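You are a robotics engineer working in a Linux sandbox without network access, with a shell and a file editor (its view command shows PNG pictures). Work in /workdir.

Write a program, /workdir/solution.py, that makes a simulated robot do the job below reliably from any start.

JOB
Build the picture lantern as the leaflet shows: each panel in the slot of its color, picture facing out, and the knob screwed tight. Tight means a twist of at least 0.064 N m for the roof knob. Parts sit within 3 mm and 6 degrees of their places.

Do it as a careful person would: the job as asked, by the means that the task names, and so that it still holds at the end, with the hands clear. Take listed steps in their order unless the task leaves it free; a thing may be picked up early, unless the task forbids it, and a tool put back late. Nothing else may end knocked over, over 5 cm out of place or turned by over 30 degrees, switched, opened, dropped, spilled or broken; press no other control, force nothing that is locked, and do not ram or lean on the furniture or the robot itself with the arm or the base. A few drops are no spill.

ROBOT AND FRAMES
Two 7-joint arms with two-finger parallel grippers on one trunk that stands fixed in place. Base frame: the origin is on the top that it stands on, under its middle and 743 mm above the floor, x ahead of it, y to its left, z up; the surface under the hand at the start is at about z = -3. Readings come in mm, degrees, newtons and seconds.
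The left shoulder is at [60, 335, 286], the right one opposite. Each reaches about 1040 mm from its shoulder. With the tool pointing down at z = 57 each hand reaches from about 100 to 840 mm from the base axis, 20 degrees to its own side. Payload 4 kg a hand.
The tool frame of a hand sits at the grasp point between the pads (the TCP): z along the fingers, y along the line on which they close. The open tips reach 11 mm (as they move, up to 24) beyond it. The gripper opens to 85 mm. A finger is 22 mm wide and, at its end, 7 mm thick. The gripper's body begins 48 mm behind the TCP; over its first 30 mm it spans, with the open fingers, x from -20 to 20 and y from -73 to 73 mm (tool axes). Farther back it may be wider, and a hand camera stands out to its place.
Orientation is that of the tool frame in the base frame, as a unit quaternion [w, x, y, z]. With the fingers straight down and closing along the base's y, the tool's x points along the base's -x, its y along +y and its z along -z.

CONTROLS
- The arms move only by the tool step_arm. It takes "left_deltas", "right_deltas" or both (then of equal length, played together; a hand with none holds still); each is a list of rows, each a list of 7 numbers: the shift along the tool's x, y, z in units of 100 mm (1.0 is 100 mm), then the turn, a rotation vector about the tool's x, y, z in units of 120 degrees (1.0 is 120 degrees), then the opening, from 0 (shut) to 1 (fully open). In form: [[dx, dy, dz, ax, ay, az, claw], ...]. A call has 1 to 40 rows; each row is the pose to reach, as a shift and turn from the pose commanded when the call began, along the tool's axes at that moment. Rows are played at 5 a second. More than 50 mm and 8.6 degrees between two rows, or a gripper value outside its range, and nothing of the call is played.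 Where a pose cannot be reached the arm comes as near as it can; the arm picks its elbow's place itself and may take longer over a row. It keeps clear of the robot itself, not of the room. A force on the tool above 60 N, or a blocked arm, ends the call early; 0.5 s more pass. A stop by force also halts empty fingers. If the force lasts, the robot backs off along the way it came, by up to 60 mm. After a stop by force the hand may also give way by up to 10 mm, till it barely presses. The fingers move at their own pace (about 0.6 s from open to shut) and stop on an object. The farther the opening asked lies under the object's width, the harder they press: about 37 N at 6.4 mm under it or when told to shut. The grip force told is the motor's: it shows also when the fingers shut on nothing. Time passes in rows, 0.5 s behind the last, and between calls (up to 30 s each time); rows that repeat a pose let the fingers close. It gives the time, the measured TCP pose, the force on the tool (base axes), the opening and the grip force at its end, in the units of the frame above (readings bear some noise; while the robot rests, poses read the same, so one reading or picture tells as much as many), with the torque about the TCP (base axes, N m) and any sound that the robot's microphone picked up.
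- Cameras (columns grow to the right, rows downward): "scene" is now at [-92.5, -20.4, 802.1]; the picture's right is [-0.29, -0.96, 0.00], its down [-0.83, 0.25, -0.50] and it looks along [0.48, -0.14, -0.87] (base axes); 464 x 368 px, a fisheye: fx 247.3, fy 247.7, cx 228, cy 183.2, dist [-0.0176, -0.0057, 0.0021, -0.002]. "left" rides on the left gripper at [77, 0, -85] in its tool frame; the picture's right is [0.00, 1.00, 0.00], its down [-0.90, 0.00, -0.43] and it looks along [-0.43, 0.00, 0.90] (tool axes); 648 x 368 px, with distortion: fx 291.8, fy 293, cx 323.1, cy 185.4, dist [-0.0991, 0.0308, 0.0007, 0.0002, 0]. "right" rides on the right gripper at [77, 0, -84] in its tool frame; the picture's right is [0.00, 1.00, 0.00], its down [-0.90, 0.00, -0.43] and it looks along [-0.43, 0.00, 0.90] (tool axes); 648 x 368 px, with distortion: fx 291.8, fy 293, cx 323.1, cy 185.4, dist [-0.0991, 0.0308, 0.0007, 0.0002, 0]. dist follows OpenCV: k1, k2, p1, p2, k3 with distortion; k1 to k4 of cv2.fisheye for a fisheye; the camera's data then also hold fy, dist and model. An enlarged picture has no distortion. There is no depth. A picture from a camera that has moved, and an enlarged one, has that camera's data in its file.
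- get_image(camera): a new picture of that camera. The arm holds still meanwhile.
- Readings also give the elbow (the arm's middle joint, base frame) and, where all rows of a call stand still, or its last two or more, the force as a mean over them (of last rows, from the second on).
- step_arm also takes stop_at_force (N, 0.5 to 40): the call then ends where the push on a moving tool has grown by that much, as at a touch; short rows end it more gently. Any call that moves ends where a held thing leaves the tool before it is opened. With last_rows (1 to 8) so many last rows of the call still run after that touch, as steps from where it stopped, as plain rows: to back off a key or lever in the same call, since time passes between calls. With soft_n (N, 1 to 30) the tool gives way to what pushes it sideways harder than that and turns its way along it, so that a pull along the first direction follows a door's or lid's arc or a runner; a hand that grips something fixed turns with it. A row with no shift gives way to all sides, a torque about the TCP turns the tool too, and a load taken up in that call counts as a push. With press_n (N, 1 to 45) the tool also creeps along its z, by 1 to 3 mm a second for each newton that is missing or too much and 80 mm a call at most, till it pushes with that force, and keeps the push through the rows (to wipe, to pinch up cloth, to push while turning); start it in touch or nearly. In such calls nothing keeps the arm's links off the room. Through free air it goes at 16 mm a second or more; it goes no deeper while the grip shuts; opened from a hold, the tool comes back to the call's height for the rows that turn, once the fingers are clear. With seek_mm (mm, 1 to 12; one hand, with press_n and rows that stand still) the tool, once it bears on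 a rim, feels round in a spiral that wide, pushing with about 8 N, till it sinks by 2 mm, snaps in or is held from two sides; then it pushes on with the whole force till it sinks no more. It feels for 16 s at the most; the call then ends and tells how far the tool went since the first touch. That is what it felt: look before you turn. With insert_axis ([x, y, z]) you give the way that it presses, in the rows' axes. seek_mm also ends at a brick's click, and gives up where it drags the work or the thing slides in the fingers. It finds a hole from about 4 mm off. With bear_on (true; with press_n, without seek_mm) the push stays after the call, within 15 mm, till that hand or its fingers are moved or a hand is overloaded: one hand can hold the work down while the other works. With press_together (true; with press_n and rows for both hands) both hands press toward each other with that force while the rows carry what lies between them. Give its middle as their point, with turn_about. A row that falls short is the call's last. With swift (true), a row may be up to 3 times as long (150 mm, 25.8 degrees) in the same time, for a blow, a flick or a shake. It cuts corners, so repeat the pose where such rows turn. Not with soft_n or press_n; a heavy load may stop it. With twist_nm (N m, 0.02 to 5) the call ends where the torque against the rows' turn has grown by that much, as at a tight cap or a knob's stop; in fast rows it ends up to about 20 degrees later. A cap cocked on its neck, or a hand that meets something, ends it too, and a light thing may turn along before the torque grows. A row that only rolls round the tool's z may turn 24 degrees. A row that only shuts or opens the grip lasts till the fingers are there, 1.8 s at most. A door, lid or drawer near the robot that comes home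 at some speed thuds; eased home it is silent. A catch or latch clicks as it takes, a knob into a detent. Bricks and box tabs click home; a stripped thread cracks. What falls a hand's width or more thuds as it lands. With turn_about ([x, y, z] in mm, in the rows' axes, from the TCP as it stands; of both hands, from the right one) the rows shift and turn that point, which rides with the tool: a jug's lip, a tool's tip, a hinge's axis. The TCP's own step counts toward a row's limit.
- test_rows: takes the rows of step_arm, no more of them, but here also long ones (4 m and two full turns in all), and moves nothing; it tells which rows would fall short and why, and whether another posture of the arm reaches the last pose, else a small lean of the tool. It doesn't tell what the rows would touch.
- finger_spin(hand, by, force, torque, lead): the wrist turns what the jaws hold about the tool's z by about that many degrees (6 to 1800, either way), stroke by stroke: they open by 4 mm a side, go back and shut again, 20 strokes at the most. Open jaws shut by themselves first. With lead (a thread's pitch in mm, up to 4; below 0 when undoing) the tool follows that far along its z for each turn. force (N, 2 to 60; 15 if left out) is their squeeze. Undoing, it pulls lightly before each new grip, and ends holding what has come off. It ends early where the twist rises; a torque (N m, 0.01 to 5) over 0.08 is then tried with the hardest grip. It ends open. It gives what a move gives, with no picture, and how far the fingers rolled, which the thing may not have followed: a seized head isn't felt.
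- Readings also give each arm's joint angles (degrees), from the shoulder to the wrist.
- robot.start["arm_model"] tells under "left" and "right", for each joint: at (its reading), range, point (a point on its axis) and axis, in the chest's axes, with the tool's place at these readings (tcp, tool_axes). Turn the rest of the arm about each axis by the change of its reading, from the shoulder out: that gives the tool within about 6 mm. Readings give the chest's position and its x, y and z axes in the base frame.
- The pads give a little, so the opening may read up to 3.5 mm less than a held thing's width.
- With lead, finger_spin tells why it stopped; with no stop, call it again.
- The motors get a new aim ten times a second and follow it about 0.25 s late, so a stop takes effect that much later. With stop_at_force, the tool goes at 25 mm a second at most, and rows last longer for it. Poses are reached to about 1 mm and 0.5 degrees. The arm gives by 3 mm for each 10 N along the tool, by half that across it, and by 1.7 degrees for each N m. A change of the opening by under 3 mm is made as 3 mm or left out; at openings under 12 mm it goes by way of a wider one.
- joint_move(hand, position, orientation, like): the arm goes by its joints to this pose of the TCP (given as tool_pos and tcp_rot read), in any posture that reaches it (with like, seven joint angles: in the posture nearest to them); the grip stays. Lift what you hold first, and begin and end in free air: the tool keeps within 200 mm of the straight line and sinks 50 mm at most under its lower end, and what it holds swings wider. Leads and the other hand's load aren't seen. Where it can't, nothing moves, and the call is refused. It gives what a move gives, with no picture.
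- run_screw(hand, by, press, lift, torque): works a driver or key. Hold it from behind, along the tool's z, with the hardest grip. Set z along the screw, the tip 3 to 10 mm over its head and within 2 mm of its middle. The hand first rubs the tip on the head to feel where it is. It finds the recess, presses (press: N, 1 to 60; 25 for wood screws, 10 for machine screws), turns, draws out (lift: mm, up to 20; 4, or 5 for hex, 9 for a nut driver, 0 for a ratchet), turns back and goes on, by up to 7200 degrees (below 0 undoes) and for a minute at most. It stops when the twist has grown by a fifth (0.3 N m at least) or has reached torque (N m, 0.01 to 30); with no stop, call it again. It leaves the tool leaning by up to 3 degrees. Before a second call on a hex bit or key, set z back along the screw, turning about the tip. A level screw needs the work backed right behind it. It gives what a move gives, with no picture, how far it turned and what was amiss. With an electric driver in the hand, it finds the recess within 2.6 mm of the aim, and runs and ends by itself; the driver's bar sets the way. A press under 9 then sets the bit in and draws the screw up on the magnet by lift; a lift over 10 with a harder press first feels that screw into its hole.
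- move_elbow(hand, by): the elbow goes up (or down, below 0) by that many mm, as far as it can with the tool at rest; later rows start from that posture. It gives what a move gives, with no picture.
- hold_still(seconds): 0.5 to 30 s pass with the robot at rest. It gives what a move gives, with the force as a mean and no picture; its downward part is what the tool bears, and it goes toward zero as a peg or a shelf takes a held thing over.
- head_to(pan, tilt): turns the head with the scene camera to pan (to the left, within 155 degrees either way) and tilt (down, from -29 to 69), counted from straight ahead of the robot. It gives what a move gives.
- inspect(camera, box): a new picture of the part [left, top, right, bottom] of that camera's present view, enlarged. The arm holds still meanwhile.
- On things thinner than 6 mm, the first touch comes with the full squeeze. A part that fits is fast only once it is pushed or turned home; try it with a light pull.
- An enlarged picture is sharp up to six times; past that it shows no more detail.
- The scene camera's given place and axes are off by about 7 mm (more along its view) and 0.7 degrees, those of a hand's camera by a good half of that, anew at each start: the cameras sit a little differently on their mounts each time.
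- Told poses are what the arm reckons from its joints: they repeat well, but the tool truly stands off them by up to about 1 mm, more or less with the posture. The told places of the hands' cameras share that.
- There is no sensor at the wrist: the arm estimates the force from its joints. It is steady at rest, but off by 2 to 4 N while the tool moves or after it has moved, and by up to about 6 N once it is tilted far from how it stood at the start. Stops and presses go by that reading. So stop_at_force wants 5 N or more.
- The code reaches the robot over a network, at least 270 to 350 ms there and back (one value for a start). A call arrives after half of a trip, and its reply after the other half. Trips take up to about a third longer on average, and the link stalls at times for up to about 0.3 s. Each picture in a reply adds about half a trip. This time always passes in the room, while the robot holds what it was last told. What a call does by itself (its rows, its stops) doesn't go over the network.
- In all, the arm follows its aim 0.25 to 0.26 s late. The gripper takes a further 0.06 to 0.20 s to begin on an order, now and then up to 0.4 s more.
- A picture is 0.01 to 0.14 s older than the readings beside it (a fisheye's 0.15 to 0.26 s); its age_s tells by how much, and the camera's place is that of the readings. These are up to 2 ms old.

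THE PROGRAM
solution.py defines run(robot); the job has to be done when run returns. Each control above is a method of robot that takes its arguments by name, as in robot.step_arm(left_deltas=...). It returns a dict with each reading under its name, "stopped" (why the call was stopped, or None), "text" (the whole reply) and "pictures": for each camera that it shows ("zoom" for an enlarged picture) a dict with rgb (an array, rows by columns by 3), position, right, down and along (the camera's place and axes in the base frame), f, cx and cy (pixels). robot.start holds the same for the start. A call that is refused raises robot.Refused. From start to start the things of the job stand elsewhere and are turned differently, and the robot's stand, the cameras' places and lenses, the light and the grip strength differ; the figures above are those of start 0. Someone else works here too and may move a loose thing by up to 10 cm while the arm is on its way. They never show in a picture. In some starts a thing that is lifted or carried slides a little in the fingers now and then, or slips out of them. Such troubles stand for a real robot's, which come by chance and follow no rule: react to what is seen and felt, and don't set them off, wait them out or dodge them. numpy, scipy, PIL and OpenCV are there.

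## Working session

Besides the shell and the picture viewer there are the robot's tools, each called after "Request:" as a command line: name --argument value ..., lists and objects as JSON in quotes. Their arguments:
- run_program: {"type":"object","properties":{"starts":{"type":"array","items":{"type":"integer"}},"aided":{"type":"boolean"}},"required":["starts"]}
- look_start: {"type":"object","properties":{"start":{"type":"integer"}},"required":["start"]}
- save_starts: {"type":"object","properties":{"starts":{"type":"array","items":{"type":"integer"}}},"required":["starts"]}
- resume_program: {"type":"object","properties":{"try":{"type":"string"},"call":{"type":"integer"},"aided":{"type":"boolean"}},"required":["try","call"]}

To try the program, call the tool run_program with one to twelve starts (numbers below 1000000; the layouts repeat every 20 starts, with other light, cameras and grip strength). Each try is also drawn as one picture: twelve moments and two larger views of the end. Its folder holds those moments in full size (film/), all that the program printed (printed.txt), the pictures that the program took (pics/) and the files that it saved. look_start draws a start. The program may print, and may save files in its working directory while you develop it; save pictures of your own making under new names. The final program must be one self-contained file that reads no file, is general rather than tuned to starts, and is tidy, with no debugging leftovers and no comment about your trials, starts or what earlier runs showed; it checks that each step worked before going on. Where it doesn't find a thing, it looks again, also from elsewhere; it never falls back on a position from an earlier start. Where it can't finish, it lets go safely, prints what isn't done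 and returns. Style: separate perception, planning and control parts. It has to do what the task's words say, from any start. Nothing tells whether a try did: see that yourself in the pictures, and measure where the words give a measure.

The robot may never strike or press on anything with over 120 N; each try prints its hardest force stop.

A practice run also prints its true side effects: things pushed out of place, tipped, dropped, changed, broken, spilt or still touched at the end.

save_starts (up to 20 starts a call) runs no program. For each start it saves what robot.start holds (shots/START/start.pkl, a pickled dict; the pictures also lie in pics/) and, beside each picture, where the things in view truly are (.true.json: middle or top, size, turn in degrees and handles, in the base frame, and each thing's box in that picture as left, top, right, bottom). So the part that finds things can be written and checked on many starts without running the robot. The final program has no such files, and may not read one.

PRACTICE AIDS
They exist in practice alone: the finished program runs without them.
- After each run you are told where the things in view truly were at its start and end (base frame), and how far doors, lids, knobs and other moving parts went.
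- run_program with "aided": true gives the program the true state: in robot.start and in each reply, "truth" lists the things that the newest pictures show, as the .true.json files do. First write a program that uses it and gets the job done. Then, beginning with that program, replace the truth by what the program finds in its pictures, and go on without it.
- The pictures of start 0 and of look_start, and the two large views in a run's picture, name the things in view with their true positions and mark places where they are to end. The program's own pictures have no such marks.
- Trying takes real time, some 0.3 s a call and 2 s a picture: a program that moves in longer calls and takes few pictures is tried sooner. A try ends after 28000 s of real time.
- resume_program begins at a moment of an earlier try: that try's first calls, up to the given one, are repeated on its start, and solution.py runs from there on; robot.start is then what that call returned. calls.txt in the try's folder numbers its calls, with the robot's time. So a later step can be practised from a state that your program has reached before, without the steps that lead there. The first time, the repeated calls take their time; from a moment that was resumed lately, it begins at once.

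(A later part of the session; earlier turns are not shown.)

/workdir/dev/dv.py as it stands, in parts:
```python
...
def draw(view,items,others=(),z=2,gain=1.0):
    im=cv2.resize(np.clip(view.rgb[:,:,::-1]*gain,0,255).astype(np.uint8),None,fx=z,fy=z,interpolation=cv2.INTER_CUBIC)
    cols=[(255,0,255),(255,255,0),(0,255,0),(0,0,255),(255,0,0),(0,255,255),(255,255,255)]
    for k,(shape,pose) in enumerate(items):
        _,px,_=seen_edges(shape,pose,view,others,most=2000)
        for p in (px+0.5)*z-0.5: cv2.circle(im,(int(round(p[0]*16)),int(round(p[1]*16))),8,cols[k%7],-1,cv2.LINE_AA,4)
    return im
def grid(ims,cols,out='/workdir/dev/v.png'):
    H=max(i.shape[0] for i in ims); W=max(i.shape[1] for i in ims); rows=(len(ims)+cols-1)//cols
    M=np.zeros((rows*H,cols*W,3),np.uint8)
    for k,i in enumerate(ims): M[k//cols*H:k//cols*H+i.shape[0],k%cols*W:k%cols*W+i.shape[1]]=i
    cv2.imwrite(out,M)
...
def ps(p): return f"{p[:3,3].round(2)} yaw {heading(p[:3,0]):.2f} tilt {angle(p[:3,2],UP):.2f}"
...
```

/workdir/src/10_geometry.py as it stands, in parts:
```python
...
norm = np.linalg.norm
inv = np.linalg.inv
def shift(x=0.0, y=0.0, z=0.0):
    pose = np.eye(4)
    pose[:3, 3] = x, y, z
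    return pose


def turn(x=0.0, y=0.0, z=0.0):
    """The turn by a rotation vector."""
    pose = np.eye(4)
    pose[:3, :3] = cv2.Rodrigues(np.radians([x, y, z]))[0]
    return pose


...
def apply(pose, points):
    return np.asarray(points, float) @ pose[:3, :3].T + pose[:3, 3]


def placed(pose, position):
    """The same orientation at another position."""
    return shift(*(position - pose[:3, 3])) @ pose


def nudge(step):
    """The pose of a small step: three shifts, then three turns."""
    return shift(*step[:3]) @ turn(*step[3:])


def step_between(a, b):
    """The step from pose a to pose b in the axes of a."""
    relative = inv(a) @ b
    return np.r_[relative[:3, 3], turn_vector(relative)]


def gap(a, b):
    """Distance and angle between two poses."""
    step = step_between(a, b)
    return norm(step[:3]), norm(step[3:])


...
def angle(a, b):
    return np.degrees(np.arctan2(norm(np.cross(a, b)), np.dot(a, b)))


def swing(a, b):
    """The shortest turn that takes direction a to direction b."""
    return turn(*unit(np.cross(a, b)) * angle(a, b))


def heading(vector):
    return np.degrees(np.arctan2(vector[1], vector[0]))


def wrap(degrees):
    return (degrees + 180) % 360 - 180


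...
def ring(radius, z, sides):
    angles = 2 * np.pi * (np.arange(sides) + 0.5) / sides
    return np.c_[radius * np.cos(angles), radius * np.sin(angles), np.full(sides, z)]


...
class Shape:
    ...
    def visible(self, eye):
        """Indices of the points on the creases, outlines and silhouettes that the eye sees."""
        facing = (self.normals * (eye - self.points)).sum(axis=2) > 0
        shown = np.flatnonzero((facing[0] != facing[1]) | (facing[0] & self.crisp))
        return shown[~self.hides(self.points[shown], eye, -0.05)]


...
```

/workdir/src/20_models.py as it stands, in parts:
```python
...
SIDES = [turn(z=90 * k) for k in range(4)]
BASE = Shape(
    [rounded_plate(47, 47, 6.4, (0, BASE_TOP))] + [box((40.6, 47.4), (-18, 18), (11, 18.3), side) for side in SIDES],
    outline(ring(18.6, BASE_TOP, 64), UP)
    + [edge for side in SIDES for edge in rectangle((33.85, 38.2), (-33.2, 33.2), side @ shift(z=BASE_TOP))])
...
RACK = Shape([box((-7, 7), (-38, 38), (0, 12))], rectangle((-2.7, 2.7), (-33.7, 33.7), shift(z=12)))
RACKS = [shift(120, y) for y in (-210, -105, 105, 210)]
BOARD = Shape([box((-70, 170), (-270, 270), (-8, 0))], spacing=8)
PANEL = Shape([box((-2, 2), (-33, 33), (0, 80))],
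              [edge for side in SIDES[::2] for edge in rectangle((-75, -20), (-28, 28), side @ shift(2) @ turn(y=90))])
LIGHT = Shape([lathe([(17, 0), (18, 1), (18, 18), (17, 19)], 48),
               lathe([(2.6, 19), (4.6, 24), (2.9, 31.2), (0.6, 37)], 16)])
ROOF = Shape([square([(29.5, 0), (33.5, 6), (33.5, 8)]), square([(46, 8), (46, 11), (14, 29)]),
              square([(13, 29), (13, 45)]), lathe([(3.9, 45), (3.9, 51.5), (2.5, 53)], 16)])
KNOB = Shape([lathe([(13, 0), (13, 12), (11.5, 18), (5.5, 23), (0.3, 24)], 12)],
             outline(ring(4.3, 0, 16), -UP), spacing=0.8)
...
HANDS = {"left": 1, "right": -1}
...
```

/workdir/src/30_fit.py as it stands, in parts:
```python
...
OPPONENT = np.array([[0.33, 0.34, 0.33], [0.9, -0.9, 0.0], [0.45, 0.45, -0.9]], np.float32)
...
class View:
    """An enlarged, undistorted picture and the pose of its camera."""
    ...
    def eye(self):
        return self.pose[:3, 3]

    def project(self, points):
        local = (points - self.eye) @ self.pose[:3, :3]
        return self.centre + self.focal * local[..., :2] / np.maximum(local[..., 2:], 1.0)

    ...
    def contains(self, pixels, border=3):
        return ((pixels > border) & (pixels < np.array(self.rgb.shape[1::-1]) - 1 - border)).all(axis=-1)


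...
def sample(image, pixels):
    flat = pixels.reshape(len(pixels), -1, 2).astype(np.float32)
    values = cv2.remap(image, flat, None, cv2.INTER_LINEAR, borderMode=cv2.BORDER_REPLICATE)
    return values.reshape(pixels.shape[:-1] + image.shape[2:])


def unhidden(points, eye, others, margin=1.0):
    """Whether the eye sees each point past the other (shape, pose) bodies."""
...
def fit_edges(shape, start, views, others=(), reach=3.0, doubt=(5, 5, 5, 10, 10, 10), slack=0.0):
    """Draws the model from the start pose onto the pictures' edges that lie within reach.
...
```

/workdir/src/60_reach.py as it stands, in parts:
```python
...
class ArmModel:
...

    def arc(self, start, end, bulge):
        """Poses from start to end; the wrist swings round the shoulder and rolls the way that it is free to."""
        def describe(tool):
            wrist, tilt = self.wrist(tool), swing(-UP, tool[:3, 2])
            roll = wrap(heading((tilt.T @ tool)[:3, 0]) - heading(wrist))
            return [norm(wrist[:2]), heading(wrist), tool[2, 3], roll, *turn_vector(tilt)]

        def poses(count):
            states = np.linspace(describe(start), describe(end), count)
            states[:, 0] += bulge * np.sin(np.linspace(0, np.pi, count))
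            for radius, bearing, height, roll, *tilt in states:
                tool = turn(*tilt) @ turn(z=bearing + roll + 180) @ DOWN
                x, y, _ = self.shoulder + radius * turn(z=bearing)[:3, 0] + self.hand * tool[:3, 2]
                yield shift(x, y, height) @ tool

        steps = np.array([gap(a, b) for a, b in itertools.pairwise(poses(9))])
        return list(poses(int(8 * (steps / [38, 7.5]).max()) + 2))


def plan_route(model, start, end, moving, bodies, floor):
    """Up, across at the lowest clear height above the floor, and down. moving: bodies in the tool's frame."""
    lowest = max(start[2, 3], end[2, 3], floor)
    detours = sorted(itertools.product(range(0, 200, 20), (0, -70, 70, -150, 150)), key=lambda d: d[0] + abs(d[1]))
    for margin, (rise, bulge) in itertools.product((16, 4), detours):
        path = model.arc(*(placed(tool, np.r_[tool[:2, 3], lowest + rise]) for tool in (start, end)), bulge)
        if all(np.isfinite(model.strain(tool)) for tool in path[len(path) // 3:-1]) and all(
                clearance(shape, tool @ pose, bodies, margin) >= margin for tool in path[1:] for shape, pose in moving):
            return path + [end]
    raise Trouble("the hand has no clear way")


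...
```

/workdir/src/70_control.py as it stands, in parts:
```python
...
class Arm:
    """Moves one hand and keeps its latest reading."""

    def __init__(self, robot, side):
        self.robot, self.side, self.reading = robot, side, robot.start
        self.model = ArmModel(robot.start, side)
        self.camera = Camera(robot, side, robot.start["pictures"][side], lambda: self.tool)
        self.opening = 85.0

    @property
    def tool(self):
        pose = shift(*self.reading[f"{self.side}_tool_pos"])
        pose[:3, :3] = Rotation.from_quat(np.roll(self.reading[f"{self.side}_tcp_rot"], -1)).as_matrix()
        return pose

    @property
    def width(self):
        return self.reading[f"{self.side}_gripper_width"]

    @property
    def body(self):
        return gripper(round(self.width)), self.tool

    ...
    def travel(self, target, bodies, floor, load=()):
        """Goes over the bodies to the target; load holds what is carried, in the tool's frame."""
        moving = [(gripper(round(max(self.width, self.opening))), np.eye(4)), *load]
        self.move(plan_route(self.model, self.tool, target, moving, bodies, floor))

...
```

View /workdir/dev/v.png

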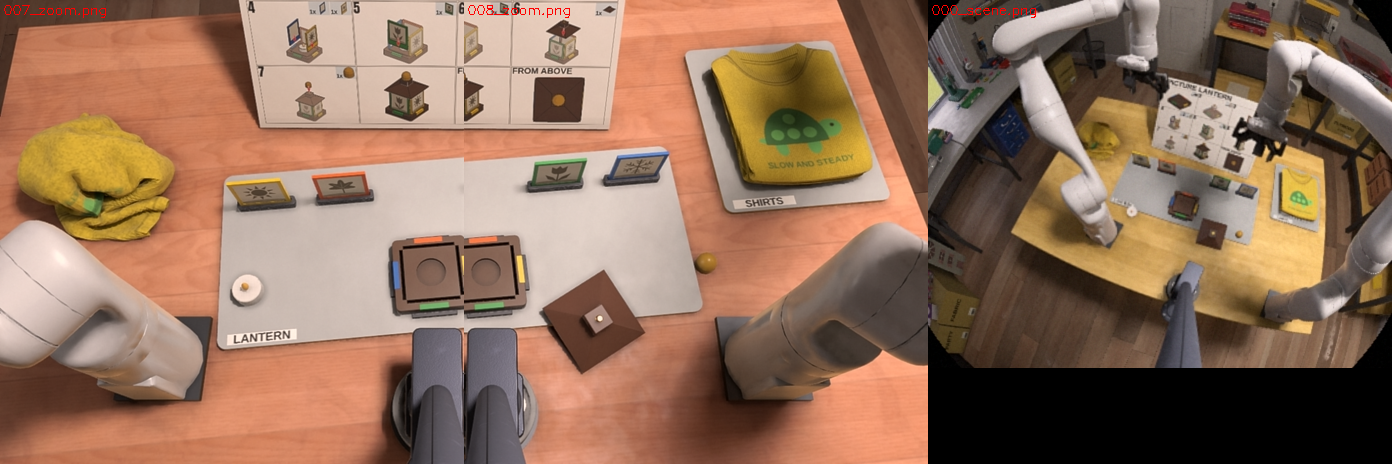

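```bash
cd /workdir && python - <<'E'
s=open('src/60_reach.py').read()
s=s.replace("def arc(self, start, end, bulge):","def arc(self, start, end, bulge, last_joint):")
s=s.replace('''        def describe(tool):
''','''        def describe(tool, near=0.0):
''').replace("roll = wrap(heading((tilt.T @ tool)[:3, 0]) - heading(wrist))","roll = near + wrap(heading((tilt.T @ tool)[:3, 0]) - heading(wrist) - near)")
s=s.replace("np.linspace(describe(start), describe(end), count)","np.linspace(describe(start, -self.mirror * last_joint), describe(end), count)")
s=s.replace("def plan_route(model, start, end, moving, bodies, floor):","def plan_route(model, start, last_joint, end, moving, bodies, floor):").replace("for tool in (start, end)), bulge)","for tool in (start, end)), bulge, last_joint)")
open('src/60_reach.py','w').write(s)
s=open('src/70_control.py').read()
s=s.replace("plan_route(self.model, self.tool, target,","plan_route(self.model, self.tool, self.joints[-1], target,")
s=s.replace('''    @property
    def body(self):''','''    @property
    def joints(self):
        return self.reading[f"{self.side}_joint angles"]

    @property
    def body(self):''')
open('src/70_control.py','w').write(s)
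E
cat > src/25_parts.py <<'E'


@dataclass(eq=False)
class Part:
    name: str
    shape: Shape
    paint: dict  # for each colour, points inside the part that show it
    folds: int  # how often it looks the same in one turn about z; 0 if it is round
    pose: np.ndarray = None

    @property
    def body(self):
        return self.shape, self.pose

    @property
    def middle(self):
        return apply(self.pose, self.shape.middle)


def make_base():
    marks = np.linspace((43.8, -14, 17.5), (43.8, 14, 17.5), 6)
    paint = {colour: apply(side, marks) for colour, side in zip(("orange", "blue", "green", "yellow"), SIDES)}
    return Part("base", BASE, paint | {"brown": ring(27, 17, 12)}, 1)


def make_panel(colour):
    corners = [(0, -30.5, 14), (0, 30.5, 14), (0, 30.5, 77.5), (0, -30.5, 77.5), (0, -30.5, 14)]
    frame = np.vstack([np.linspace(a, b, 6, endpoint=False) for a, b in itertools.pairwise(corners)])
    return Part(f"{colour} panel", PANEL, {colour: frame}, 2)


def make_light():
    flame = np.vstack([ring(1.5, z, 4) for z in (24, 28)])
    return Part("tea light", LIGHT, {"white": np.vstack([ring(14, z, 10) for z in (5, 15)]), "amber": flame}, 0)


def make_roof():
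    return Part("roof", ROOF, {"brown": np.vstack([ring(56, 10, 4), ring(40, 10, 12), ring(22, 20, 6), ring(13, 36, 4)])}, 4)


def make_knob():
    return Part("knob", KNOB, {"amber": np.vstack([ring(10, 3, 8), ring(10, 12, 8), ring(5, 19, 4)])}, 0)
E
cat > src/40_search.py <<'E'


# ======================================================================================
# Perception: searching pictures for the parts
# ======================================================================================
# For each colour: hue, saturation and value, each as (none below, full from, full to, none above).

PALETTE = {
    "orange": ((-10, 4, 24, 34), (0.4, 0.58, 1, 2), (15, 45, 255, 256)),
    "amber": ((22, 32, 50, 60), (0.4, 0.62, 1, 2), (15, 45, 255, 256)),
    "yellow": ((32, 42, 64, 78), (0.35, 0.55, 1, 2), (15, 45, 255, 256)),
    "green": ((75, 100, 155, 175), (0.2, 0.4, 1, 2), (10, 30, 255, 256)),
    "blue": ((185, 203, 230, 255), (0.25, 0.45, 1, 2), (10, 30, 255, 256)),
    "brown": ((-25, 0, 34, 50), (0.08, 0.22, 0.72, 0.9), (8, 25, 135, 185)),
    "white": ((-61, -60, 300, 301), (-1, 0, 0.2, 0.36), (50, 110, 255, 256)),
}
TEMPLATE_RADIUS = 32  # pixels
EDGE_BINS = 8


def likeness(rgb, colour):
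    """How well each pixel of a picture fits a colour, from 0 to 1."""
    hue, saturation, value = cv2.split(cv2.cvtColor(rgb, cv2.COLOR_RGB2HSV))
    levels = ((hue + 60) % 360 - 60, saturation, value)
    return np.prod([np.interp(level, steps, [0, 1, 1, 0]) for level, steps in zip(levels, PALETTE[colour])], axis=0)


def paint_match(part, pose, views, others=()):
    """The share of the part's colours that the views show where the pose has them."""
    found = [[0.0]]
    for view, (colour, points) in itertools.product(views, part.paint.items()):
        points = apply(pose, points)
        pixels = view.project(points)
        seen = view.contains(pixels) & unhidden(points, view.eye, others)
        found.append(likeness(sample(view.rgb, pixels[None]), colour)[0, seen])
    return float(np.concatenate(found).mean())


@lru_cache(maxsize=None)
def templates(part, distance):
    """The part's looks from all sides: its turns in a camera, and (channel, row, column) of its features in each."""
    shape, turns, features = part.shape, [], []
    paint = np.vstack(list(part.paint.values()))
    channels = np.repeat(EDGE_BINS + np.arange(len(part.paint)), [len(points) for points in part.paint.values()])
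    for polar in range(0, 181, 12):
        count = int(30 * np.sin(np.radians(polar)) / part.folds) + 1 if part.folds else 1
        for spin in np.arange(count) * 360 / max(part.folds, 1) / count:
            side = turn(y=180 - polar) @ turn(z=spin)
            pose = shift(z=distance) @ side @ shift(*-shape.middle)
            index = shape.visible(inv(pose)[:3, 3])
            index = index[np.linspace(0, len(index) - 1, 64).astype(int)]
            local = apply(pose, np.vstack([shape.points[index] + shape.tangents[index], shape.points[index], paint]))
            flat = (local[:, 0] + 1j * local[:, 1]) / local[:, 2] * distance * TEMPLATE_RADIUS / shape.radius
            for roll in range(0, 360, 10):
                ahead, spots = np.split(flat * np.exp(1j * np.radians(roll)), [64])
                bins = np.round(np.angle(ahead - spots[:64]) / np.pi * EDGE_BINS) % EDGE_BINS
                turns.append(turn(z=roll) @ side)
                features.append(np.c_[np.r_[bins, channels], spots.imag, spots.real])
    return np.array(turns), np.round(features).astype(int)


def feature_maps(rgb, colours):
    """For each edge direction and each colour, how well the picture shows it at or near each pixel."""
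    tones = rgb @ OPPONENT.T
    slope = (cv2.Sobel(tones, -1, 1, 0) + 1j * cv2.Sobel(tones, -1, 0, 1)) / 8
    edges = []
    for direction in np.exp(-1j * np.pi * np.arange(EDGE_BINS) / EDGE_BINS):
        turned = slope * direction
        contrast = np.maximum(norm(turned.imag, axis=2) - 1.5 * norm(turned.real, axis=2), 0)
        edges.append(cv2.GaussianBlur(cv2.dilate(contrast / (contrast + 5), np.ones((3, 3))), (0, 0), 0.8))
    clutter = cv2.GaussianBlur(np.mean(edges, axis=0), (0, 0), 5)
    maps = [np.maximum(edge - 0.5 * clutter, 0) for edge in edges] + [likeness(rgb, colour) for colour in colours]
    return (255 * np.array(maps)).astype(np.uint8)


def search(part, view, point, span, most_tilt=180):
    """(score, pose) of the best matches whose middle lies about level with the point and within span of it."""
    distance, scale = norm(point - view.eye), TEMPLATE_RADIUS / part.shape.radius
    reach, border = 2 * int(span * scale / 2), TEMPLATE_RADIUS + 8
    camera = placed(swing(view.pose[:3, 2], point - view.eye) @ view.pose, view.eye)
    rows, columns = np.mgrid[-reach - border:reach + border + 1, -reach - border:reach + border + 1] / scale
    plane = apply(camera, np.dstack([columns, rows, np.full(rows.shape, distance)]))
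    pixels = view.project(plane)
    smooth = cv2.GaussianBlur(view.rgb, (0, 0), max(0.5, 0.5 * view.scale(point) / scale))
    maps = feature_maps(sample(smooth, pixels), part.paint) * view.contains(pixels, 0)

    turns, features = templates(part, round(2 ** (round(2 * np.log2(distance)) / 2)))
    allowed = (camera @ turns)[:, 2, 2] >= np.cos(np.radians(most_tilt))
    turns, features = turns[allowed], features[allowed] + [0, border, border]
    windows = np.lib.stride_tricks.sliding_window_view(maps, (2 * reach + 1,) * 2, axis=(1, 2))[..., ::2, ::2]
    sums = np.zeros((2, len(turns), reach + 1, reach + 1), np.uint16)
    for channel, row, column in features.transpose(1, 2, 0):
        sums[int(channel[0] >= EDGE_BINS)] += windows[channel, row, column]
    scores = sums[0] / np.float32(255 * 64) * (0.2 + sums[1] / np.float32(255 * (features.shape[1] - 64)))

    matches = []
    for k in np.argsort(-scores.max(axis=(1, 2)))[:60]:
        row, column = np.unravel_index(scores[k].argmax(), scores[k].shape)
        ray = plane[border + 2 * row, border + 2 * column] - view.eye
        middle = view.eye + ray * (point[2] - view.eye[2]) / min(ray[2], -1)
        matches.append((float(scores[k, row, column]), placed(camera @ turns[k], middle) @ shift(*-part.shape.middle)))
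    return matches
E
cat >> dev/dv.py <<'E'
def surveys():
    for f in sorted(glob.glob('/workdir/runs/00[89]_*/survey.pkl'),key=lambda f:int(f.split('start')[1].split('/')[0])):
        yield int(f.split('start')[1].split('/')[0]),pickle.load(open(f,'rb'))
E
cat > dev/t2.py <<'E'
from dv import *
base=make_base(); out={}
for s,d in surveys():
    T=d['log'][-1]['T']['lantern base']; B=shift(*np.array(T['centre'])-[0,0,9])@turn(z=T['yaw']+90); r=[]; t0=time.time(); out[s]=[]
    for l in d['log']:
        if l['tag'] in('cal','lantern base'):
            v=View(l['pic']); m=search(base,v,apply(B,BASE.middle),25,14)
            p=m[0][1]; p=shift(*apply(p,BASE.middle))@turn(z=heading(p[:3,0]))@shift(*-BASE.middle)
            f=fit_edges(BASE,p,[v],reach=6,doubt=(8,8,8,1,1,10)); f=fit_edges(BASE,f.pose,[v],reach=1.5); out[s].append((l['cam'],v.told,f.pose,f.support))
            r.append(f"{m[0][0]:.2f}/{f.support:.2f}/{paint_match(base,f.pose,[v]):.2f}")
    print(s,' '.join(r),round(time.time()-t0,1))
pickle.dump(out,open('cal.pkl','wb'))
E
cd dev; python t2.py
```

```text
0 0.79/0.94/0.97 0.61/0.97/0.69 0.77/0.92/0.89 0.77/0.91/0.97 0.70/0.88/0.97 0.69/0.95/0.87 0.72/0.93/0.97 0.72/0.87/0.97 0.68/0.85/0.83 0.71/0.88/0.97 0.73/0.97/0.87 1.8
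3 0.75/0.90/0.95 0.69/0.98/0.84 0.76/0.91/0.93 0.78/0.91/0.97 0.73/0.90/0.96 0.64/0.95/0.84 0.64/0.97/0.86 0.72/0.94/0.94 0.56/0.88/0.66 0.65/0.92/0.96 0.64/0.98/0.80 0.5
4 0.83/0.93/0.97 0.72/0.97/0.90 0.66/0.91/0.97 0.75/0.91/0.97 0.72/0.91/0.97 0.71/0.96/0.89 0.66/0.97/0.96 0.68/0.93/0.97 0.58/0.90/0.72 0.63/0.90/0.97 0.60/0.97/0.87 0.5
8 0.81/0.96/0.97 0.63/0.98/0.80 0.71/0.91/0.97 0.75/0.95/0.97 0.76/0.94/0.97 0.61/0.96/0.82 0.63/0.94/0.80 0.66/0.86/0.97 0.45/0.88/0.58 0.64/0.88/0.97 0.56/0.95/0.71 1.1
9 0.77/0.91/0.96 0.71/0.98/0.86 0.76/0.91/0.95 0.79/0.93/0.97 0.74/0.91/0.97 0.68/0.96/0.83 0.68/0.97/0.87 0.81/0.94/0.95 0.47/0.88/0.55 0.69/0.92/0.97 0.66/0.97/0.83 0.5
10 0.82/0.95/0.97 0.72/0.97/0.88 0.68/0.91/0.97 0.70/0.90/0.97 0.77/0.90/0.97 0.70/0.95/0.90 0.75/0.97/0.97 0.80/0.91/0.97 0.47/0.92/0.55 0.73/0.93/0.97 0.62/0.98/0.73 0.5
11 0.81/0.94/0.97 0.65/0.98/0.83 0.71/0.90/0.97 0.71/0.94/0.97 0.69/0.93/0.97 0.61/0.96/0.83 0.65/0.96/0.89 0.79/0.91/0.97 0.63/0.85/0.74 0.74/0.90/0.97 0.66/0.98/0.80 0.5
13 0.80/0.94/0.97 0.49/0.98/0.57 0.70/0.91/0.94 0.73/0.90/0.97 0.72/0.91/0.96 0.44/0.96/0.53 0.64/0.92/0.91 0.77/0.90/0.97 0.60/0.85/0.76 0.63/0.92/0.97 0.67/0.97/0.84 0.5
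14 0.82/0.95/0.97 0.51/0.97/0.62 0.71/0.91/0.97 0.65/0.95/0.97 0.75/0.94/0.97 0.50/0.95/0.58 0.60/0.90/0.87 0.65/0.87/0.97 0.46/0.82/0.53 0.62/0.87/0.97 0.48/0.95/0.57 0.5
16 0.67/0.96/0.84 0.45/0.98/0.49 0.80/0.93/0.97 0.70/0.93/0.97 0.77/0.92/0.97 0.41/0.96/0.46 0.62/0.96/0.77 0.79/0.89/0.97 0.50/0.87/0.59 0.68/0.86/0.97 0.53/0.97/0.62 0.5
17 0.84/0.95/0.97 0.74/0.98/0.90 0.74/0.91/0.97 0.76/0.92/0.97 0.80/0.94/0.97 0.67/0.96/0.88 0.71/0.94/0.94 0.72/0.90/0.97 0.64/0.84/0.78 0.70/0.90/0.97 0.69/0.97/0.83 0.5
18 0.81/0.95/0.97 0.60/0.97/0.68 0.69/0.91/0.97 0.74/0.91/0.97 0.75/0.90/0.97 0.53/0.96/0.62 0.57/0.93/0.77 0.78/0.87/0.97 0.43/0.88/0.49 0.74/0.89/0.97 0.54/0.97/0.61 0.5
19 0.80/0.94/0.97 0.70/0.96/0.87 0.67/0.89/0.97 0.72/0.90/0.97 0.78/0.88/0.97 0.71/0.86/0.97 0.69/0.95/0.94 0.74/0.94/0.97 0.62/0.89/0.81 0.67/0.92/0.97 0.72/0.97/0.88 0.5
```

```bash
cd /workdir && cat >> src/50_camera.py <<'E'


def calibrate(sightings):
    """The error of a camera's mount and the pose of the level base, from (told camera pose, fitted base) pairs."""
    def unpack(x):
        return nudge(x[:6]), shift(*x[6:9]) @ turn(z=x[9])

    def misses(x):
        correction, base = unpack(x)
        steps = [step_between(base, told @ correction @ inv(told) @ seen) for told, seen in sightings]
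        return np.r_[(np.array(steps) / [0.4, 0.4, 0.4, 0.15, 0.15, 0.15]).ravel(), x[:6] / [5, 5, 5, 1, 1, 1]]

    first = sightings[0][1]
    return unpack(least_squares(misses, np.r_[np.zeros(6), first[:3, 3], heading(first[:3, 0])], loss="soft_l1").x)
E
cd dev; cat > t3.py <<'E'
from dv import *
C=pickle.load(open('cal.pkl','rb')); out={}
for s,d in surveys():
    T=d['log'][-1]['T']['lantern base']; out[s]={}
    for h in HANDS:
        S=[(t,p) for c,t,p,_ in C[s] if c==h]; c,B=calibrate(S); out[s][h]=(c,B)
        r=np.array([step_between(B,t@c@inv(t)@p) for t,p in S])
        print(s,h[0],step_between(np.eye(4),c),'B-true',(B[:3,3]+[0,0,9]-T['centre']).round(1),round(heading(B[:3,0])-T['yaw']-90,2),'rms',np.sqrt((r**2).mean(0)))
    out[s]['scene_fit']=[(t,p) for c,t,p,_ in C[s] if c=='scene'][0]
pickle.dump(out,open('cal2.pkl','wb'))
E
python t3.py
```

```text
0 l [-2.6   0.98 -0.14  0.11 -0.11 -0.  ] B-true [-0.3 -0.7  0. ] -0.28 rms [0.06 0.04 0.34 0.28 0.13 0.07]
0 r [ 7.62  3.08 -3.2  -0.29  0.14  0.22] B-true [0.2 0.3 0.4] 0.04 rms [0.16 0.13 0.26 0.21 0.1  0.01]
3 l [ 1.66  0.01  3.   -0.    0.04  0.09] B-true [ 0.2 -0.6  0.2] -0.1 rms [0.2  0.2  0.26 0.26 0.09 0.03]
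3 r [ -0.45  -0.38 -11.29  -0.09   0.11   0.09] B-true [ 0.8 -0.4 -1.2] -0.12 rms [0.16 0.14 0.28 0.28 0.05 0.05]
4 l [ 1.28  0.26 -2.56 -0.36 -0.36  0.11] B-true [-0.8 -0.4  2.9] 0.06 rms [0.36 0.24 0.35 0.28 0.07 0.1 ]
4 r [-1.84  2.07 13.65  0.64 -0.11  0.04] B-true [-0.6 -1.   0.7] 0.2 rms [0.08 0.19 0.29 0.25 0.07 0.01]
8 l [ 1.82  3.37  3.18 -0.04 -0.32  0.01] B-true [-1.1  1.6  1.7] 0.11 rms [0.21 0.24 0.36 0.18 0.19 0.05]
8 r [-3.13  1.98  5.22  0.06  0.15  0.  ] B-true [-1.4  1.1  0.3] -0.04 rms [0.13 0.36 0.45 0.19 0.18 0.05]
9 l [ 0.91 -5.14 -1.32 -0.23  0.26  0.66] B-true [0.4 0.5 0.6] -0.05 rms [0.12 0.16 0.39 0.16 0.08 0.03]
9 r [ 2.67 -0.86 -3.1  -0.43  0.39 -0.23] B-true [ 1.   0.  -0.5] 0.14 rms [0.09 0.04 0.26 0.19 0.07 0.02]
10 l [ 0.95  1.73  1.   -0.05 -0.29 -0.05] B-true [ 0.8 -0.1  0.6] 0.07 rms [0.13 0.13 0.21 0.24 0.05 0.04]
10 r [  0.42   4.82 -10.15  -0.02  -0.58   0.27] B-true [ 0.5 -0.2  0.8] 0.09 rms [0.14 0.21 0.23 0.25 0.09 0.04]
11 l [ 0.18 -0.35 10.1   0.17 -0.12  0.12] B-true [ 0.3  0.  -0.4] -0.45 rms [0.15 0.09 0.19 0.19 0.08 0.03]
11 r [-0.03  0.58  4.55  0.1   0.11  0.26] B-true [ 0.6  0.2 -0.8] -0.23 rms [0.1  0.14 0.29 0.22 0.05 0.03]
13 l [-0.59  0.95 -3.99 -0.04  0.31  0.43] B-true [-0.6 -0.5 -0.1] -0.0 rms [0.16 0.06 0.21 0.23 0.06 0.04]
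13 r [ 2.92  0.34  4.59  0.36 -0.09 -0.01] B-true [-0.2  0.3 -0.4] 0.45 rms [0.11 0.12 0.24 0.2  0.04 0.05]
14 l [  1.77   1.29 -13.63   0.15   0.11   0.24] B-true [ 0.  -0.3  0.1] 0.28 rms [0.06 0.14 0.28 0.29 0.07 0.06]
14 r [-4.24  5.85  1.79 -0.12  0.17 -0.22] B-true [-0.4 -0.5 -0.3] 0.65 rms [0.09 0.05 0.22 0.31 0.07 0.05]
16 l [-0.75  0.03 -5.5  -0.28 -0.1   0.19] B-true [ 0.1 -0.4  0.3] -0.08 rms [0.11 0.11 0.24 0.27 0.16 0.07]
16 r [ 2.71  0.4  -8.48  0.7   0.11 -0.49] B-true [-0.3 -1.2  0.8] 0.47 rms [0.19 0.19 0.38 0.37 0.16 0.07]
17 l [-0.06 -5.35  2.59  0.16  0.12  0.14] B-true [-1.  -0.   0.3] -0.22 rms [0.11 0.14 0.34 0.16 0.17 0.06]
17 r [ 1.13  0.97 -2.3  -0.44  0.72 -0.39] B-true [-0.2  0.6 -0.9] 0.05 rms [0.17 0.22 0.33 0.2  0.07 0.05]
18 l [-3.82  1.48 -6.1   0.15 -0.25 -0.23] B-true [ 0.5 -0.7  0.3] -0.13 rms [0.12 0.12 0.26 0.28 0.07 0.03]
18 r [ 0.98  2.99 -0.54  0.11  0.01  0.02] B-true [-0.2 -0.4  1.1] -0.08 rms [0.13 0.15 0.26 0.25 0.1  0.04]
19 l [ 2.08 -3.29  0.14 -0.12  0.29 -0.42] B-true [ 0.4 -0.1  0.2] -0.03 rms [0.16 0.1  0.29 0.13 0.09 0.02]
19 r [-1.64 -0.28 -3.56 -0.28 -0.35  0.22] B-true [-0.   0.3 -0.2] -0.11 rms [0.11 0.27 0.33 0.18 0.08 0.04]
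```

```bash
cd /workdir/dev; cat > t4.py <<'E'
from dv import *
C=pickle.load(open('cal.pkl','rb')); K=pickle.load(open('cal2.pkl','rb'))
for h in HANDS:
    R=[]
    for s in C:
        c,B=K[s][h]; R.append([step_between(B,t@c@inv(t)@p) for k,t,p,_ in C[s] if k==h])
    print(np.mean(R[:-1],0)); print(np.std(R[:-1],0).mean(0))
# other views that show the base at other distances
for s,d in surveys():
    r=[]
    for l in d['log']:
        if l['cam']!='scene' and l['tag']!='cal':
            c,B=K[s][l['cam']]; v=View(l['pic'],c)
            if v.contains(v.project(apply(B,BASE.corners))).mean()>0.7:
                f=fit_edges(BASE,B,[v],reach=3)
                if f.support>0.7: r.append((round(norm(v.eye-B[:3,3])),round(c[2,3],1),(v.pose[:3,:3].T@(f.pose[:3,3]-B[:3,3])).round(1).tolist()))
    print(s,r)
E
python t4.py | sed 's/np.float64//g'
```

```text
[[-0.03 -0.03  0.24 -0.4  -0.    0.03]
 [ 0.15  0.07 -0.4   0.03  0.   -0.06]
 [-0.04  0.03 -0.05 -0.03  0.11  0.02]
 [ 0.08 -0.04 -0.01  0.01  0.02 -0.04]
 [-0.14 -0.04  0.17 -0.26 -0.02  0.05]]
[0.13 0.14 0.19 0.11 0.09 0.03]
[[ 0.08 -0.02  0.16 -0.34  0.06 -0.04]
 [ 0.05 -0.08 -0.29  0.02  0.    0.04]
 [ 0.    0.02  0.02  0.07 -0.03 -0.01]
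 [-0.08  0.08 -0.19  0.05  0.07  0.  ]
 [-0.06 -0.02  0.28 -0.34 -0.01  0.  ]]
[0.11 0.17 0.21 0.11 0.09 0.03]
0 []
3 []
4 [(434, (-2.6), [-0.6, -0.4, 0.5])]
8 []
9 []
10 []
11 [(393, (4.5), [-0.3, 0.4, 0.9])]
13 []
14 []
16 []
17 []
18 []
19 []
```

```bash
cd /workdir; sed -i 's|/ \[0.4, 0.4, 0.4, 0.15, 0.15, 0.15\]|/ [0.3, 0.3, 0.5, 0.4, 0.4, 0.1]|' src/50_camera.py; cd dev; python t3.py >/dev/null; cat > t5.py <<'E'
from dv import *
K=pickle.load(open('cal2.pkl','rb')); ims=[]
roof=make_roof(); P={'tulip panel':make_panel('green'),'sun panel':make_panel('yellow'),'leaf panel':make_panel('orange'),'snowflake panel':make_panel('blue')}
for s,d in surveys():
    if s not in (11,): continue
    for l in d['log']:
        if l['cam']=='scene':
            if l['tag']=='board':
                v=View(l['pic']); B=K[s]['scene_fit'][1]
                ims.append(draw(v,[(BOARD,B),(BASE,B)]+[(RACK,B@r) for r in RACKS],z=2)[200:758])
            continue
        c,B=K[s][l['cam']]; v=View(l['pic'],c)
        if l['tag']=='lantern roof':
            m=search(roof,v,np.array(l['T'][l['tag']]['centre']),15,30); f=max((fit_edges(ROOF,p,[v],reach=6) for _,p in m[:5]),key=lambda f:f.support); f=fit_edges(ROOF,f.pose,[v],reach=2)
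            print(ps(inv(B)@f.pose),f.support); ims.append(draw(v,[(ROOF,f.pose)],z=1.5,gain=1.4))
        if l['tag'] in ('sun panel','tulip panel'):
            p=placed(B@turn(y=3),np.array(l['T'][l['tag']]['centre']))@shift(z=-40); rk=min((B@r for r in RACKS),key=lambda r:gap(r,p)[0])
            f=fit_edges(PANEL,p,[v],[(RACK,rk)],reach=3); print(ps(inv(B)@f.pose),f.support); ims.append(draw(v,[(PANEL,f.pose),(RACK,rk),(BOARD,B)],z=1.5,gain=1.4))
grid(ims,2)
E
python t5.py
```

```text
[117.11 207.39   0.71] yaw -0.18 tilt 5.39 0.6023897208166697
[   4.58 -135.28    0.94] yaw -0.02 tilt 0.31 0.7063075080998942
[   4.68 -135.41    0.42] yaw 89.91 tilt 0.27 0.7925002260448902
[   4.58 -135.04    0.87] yaw 89.96 tilt 0.17 0.6916613829970516
[ 121.11 -106.07   -0.25] yaw 0.46 tilt 4.44 0.9468240913619625
```

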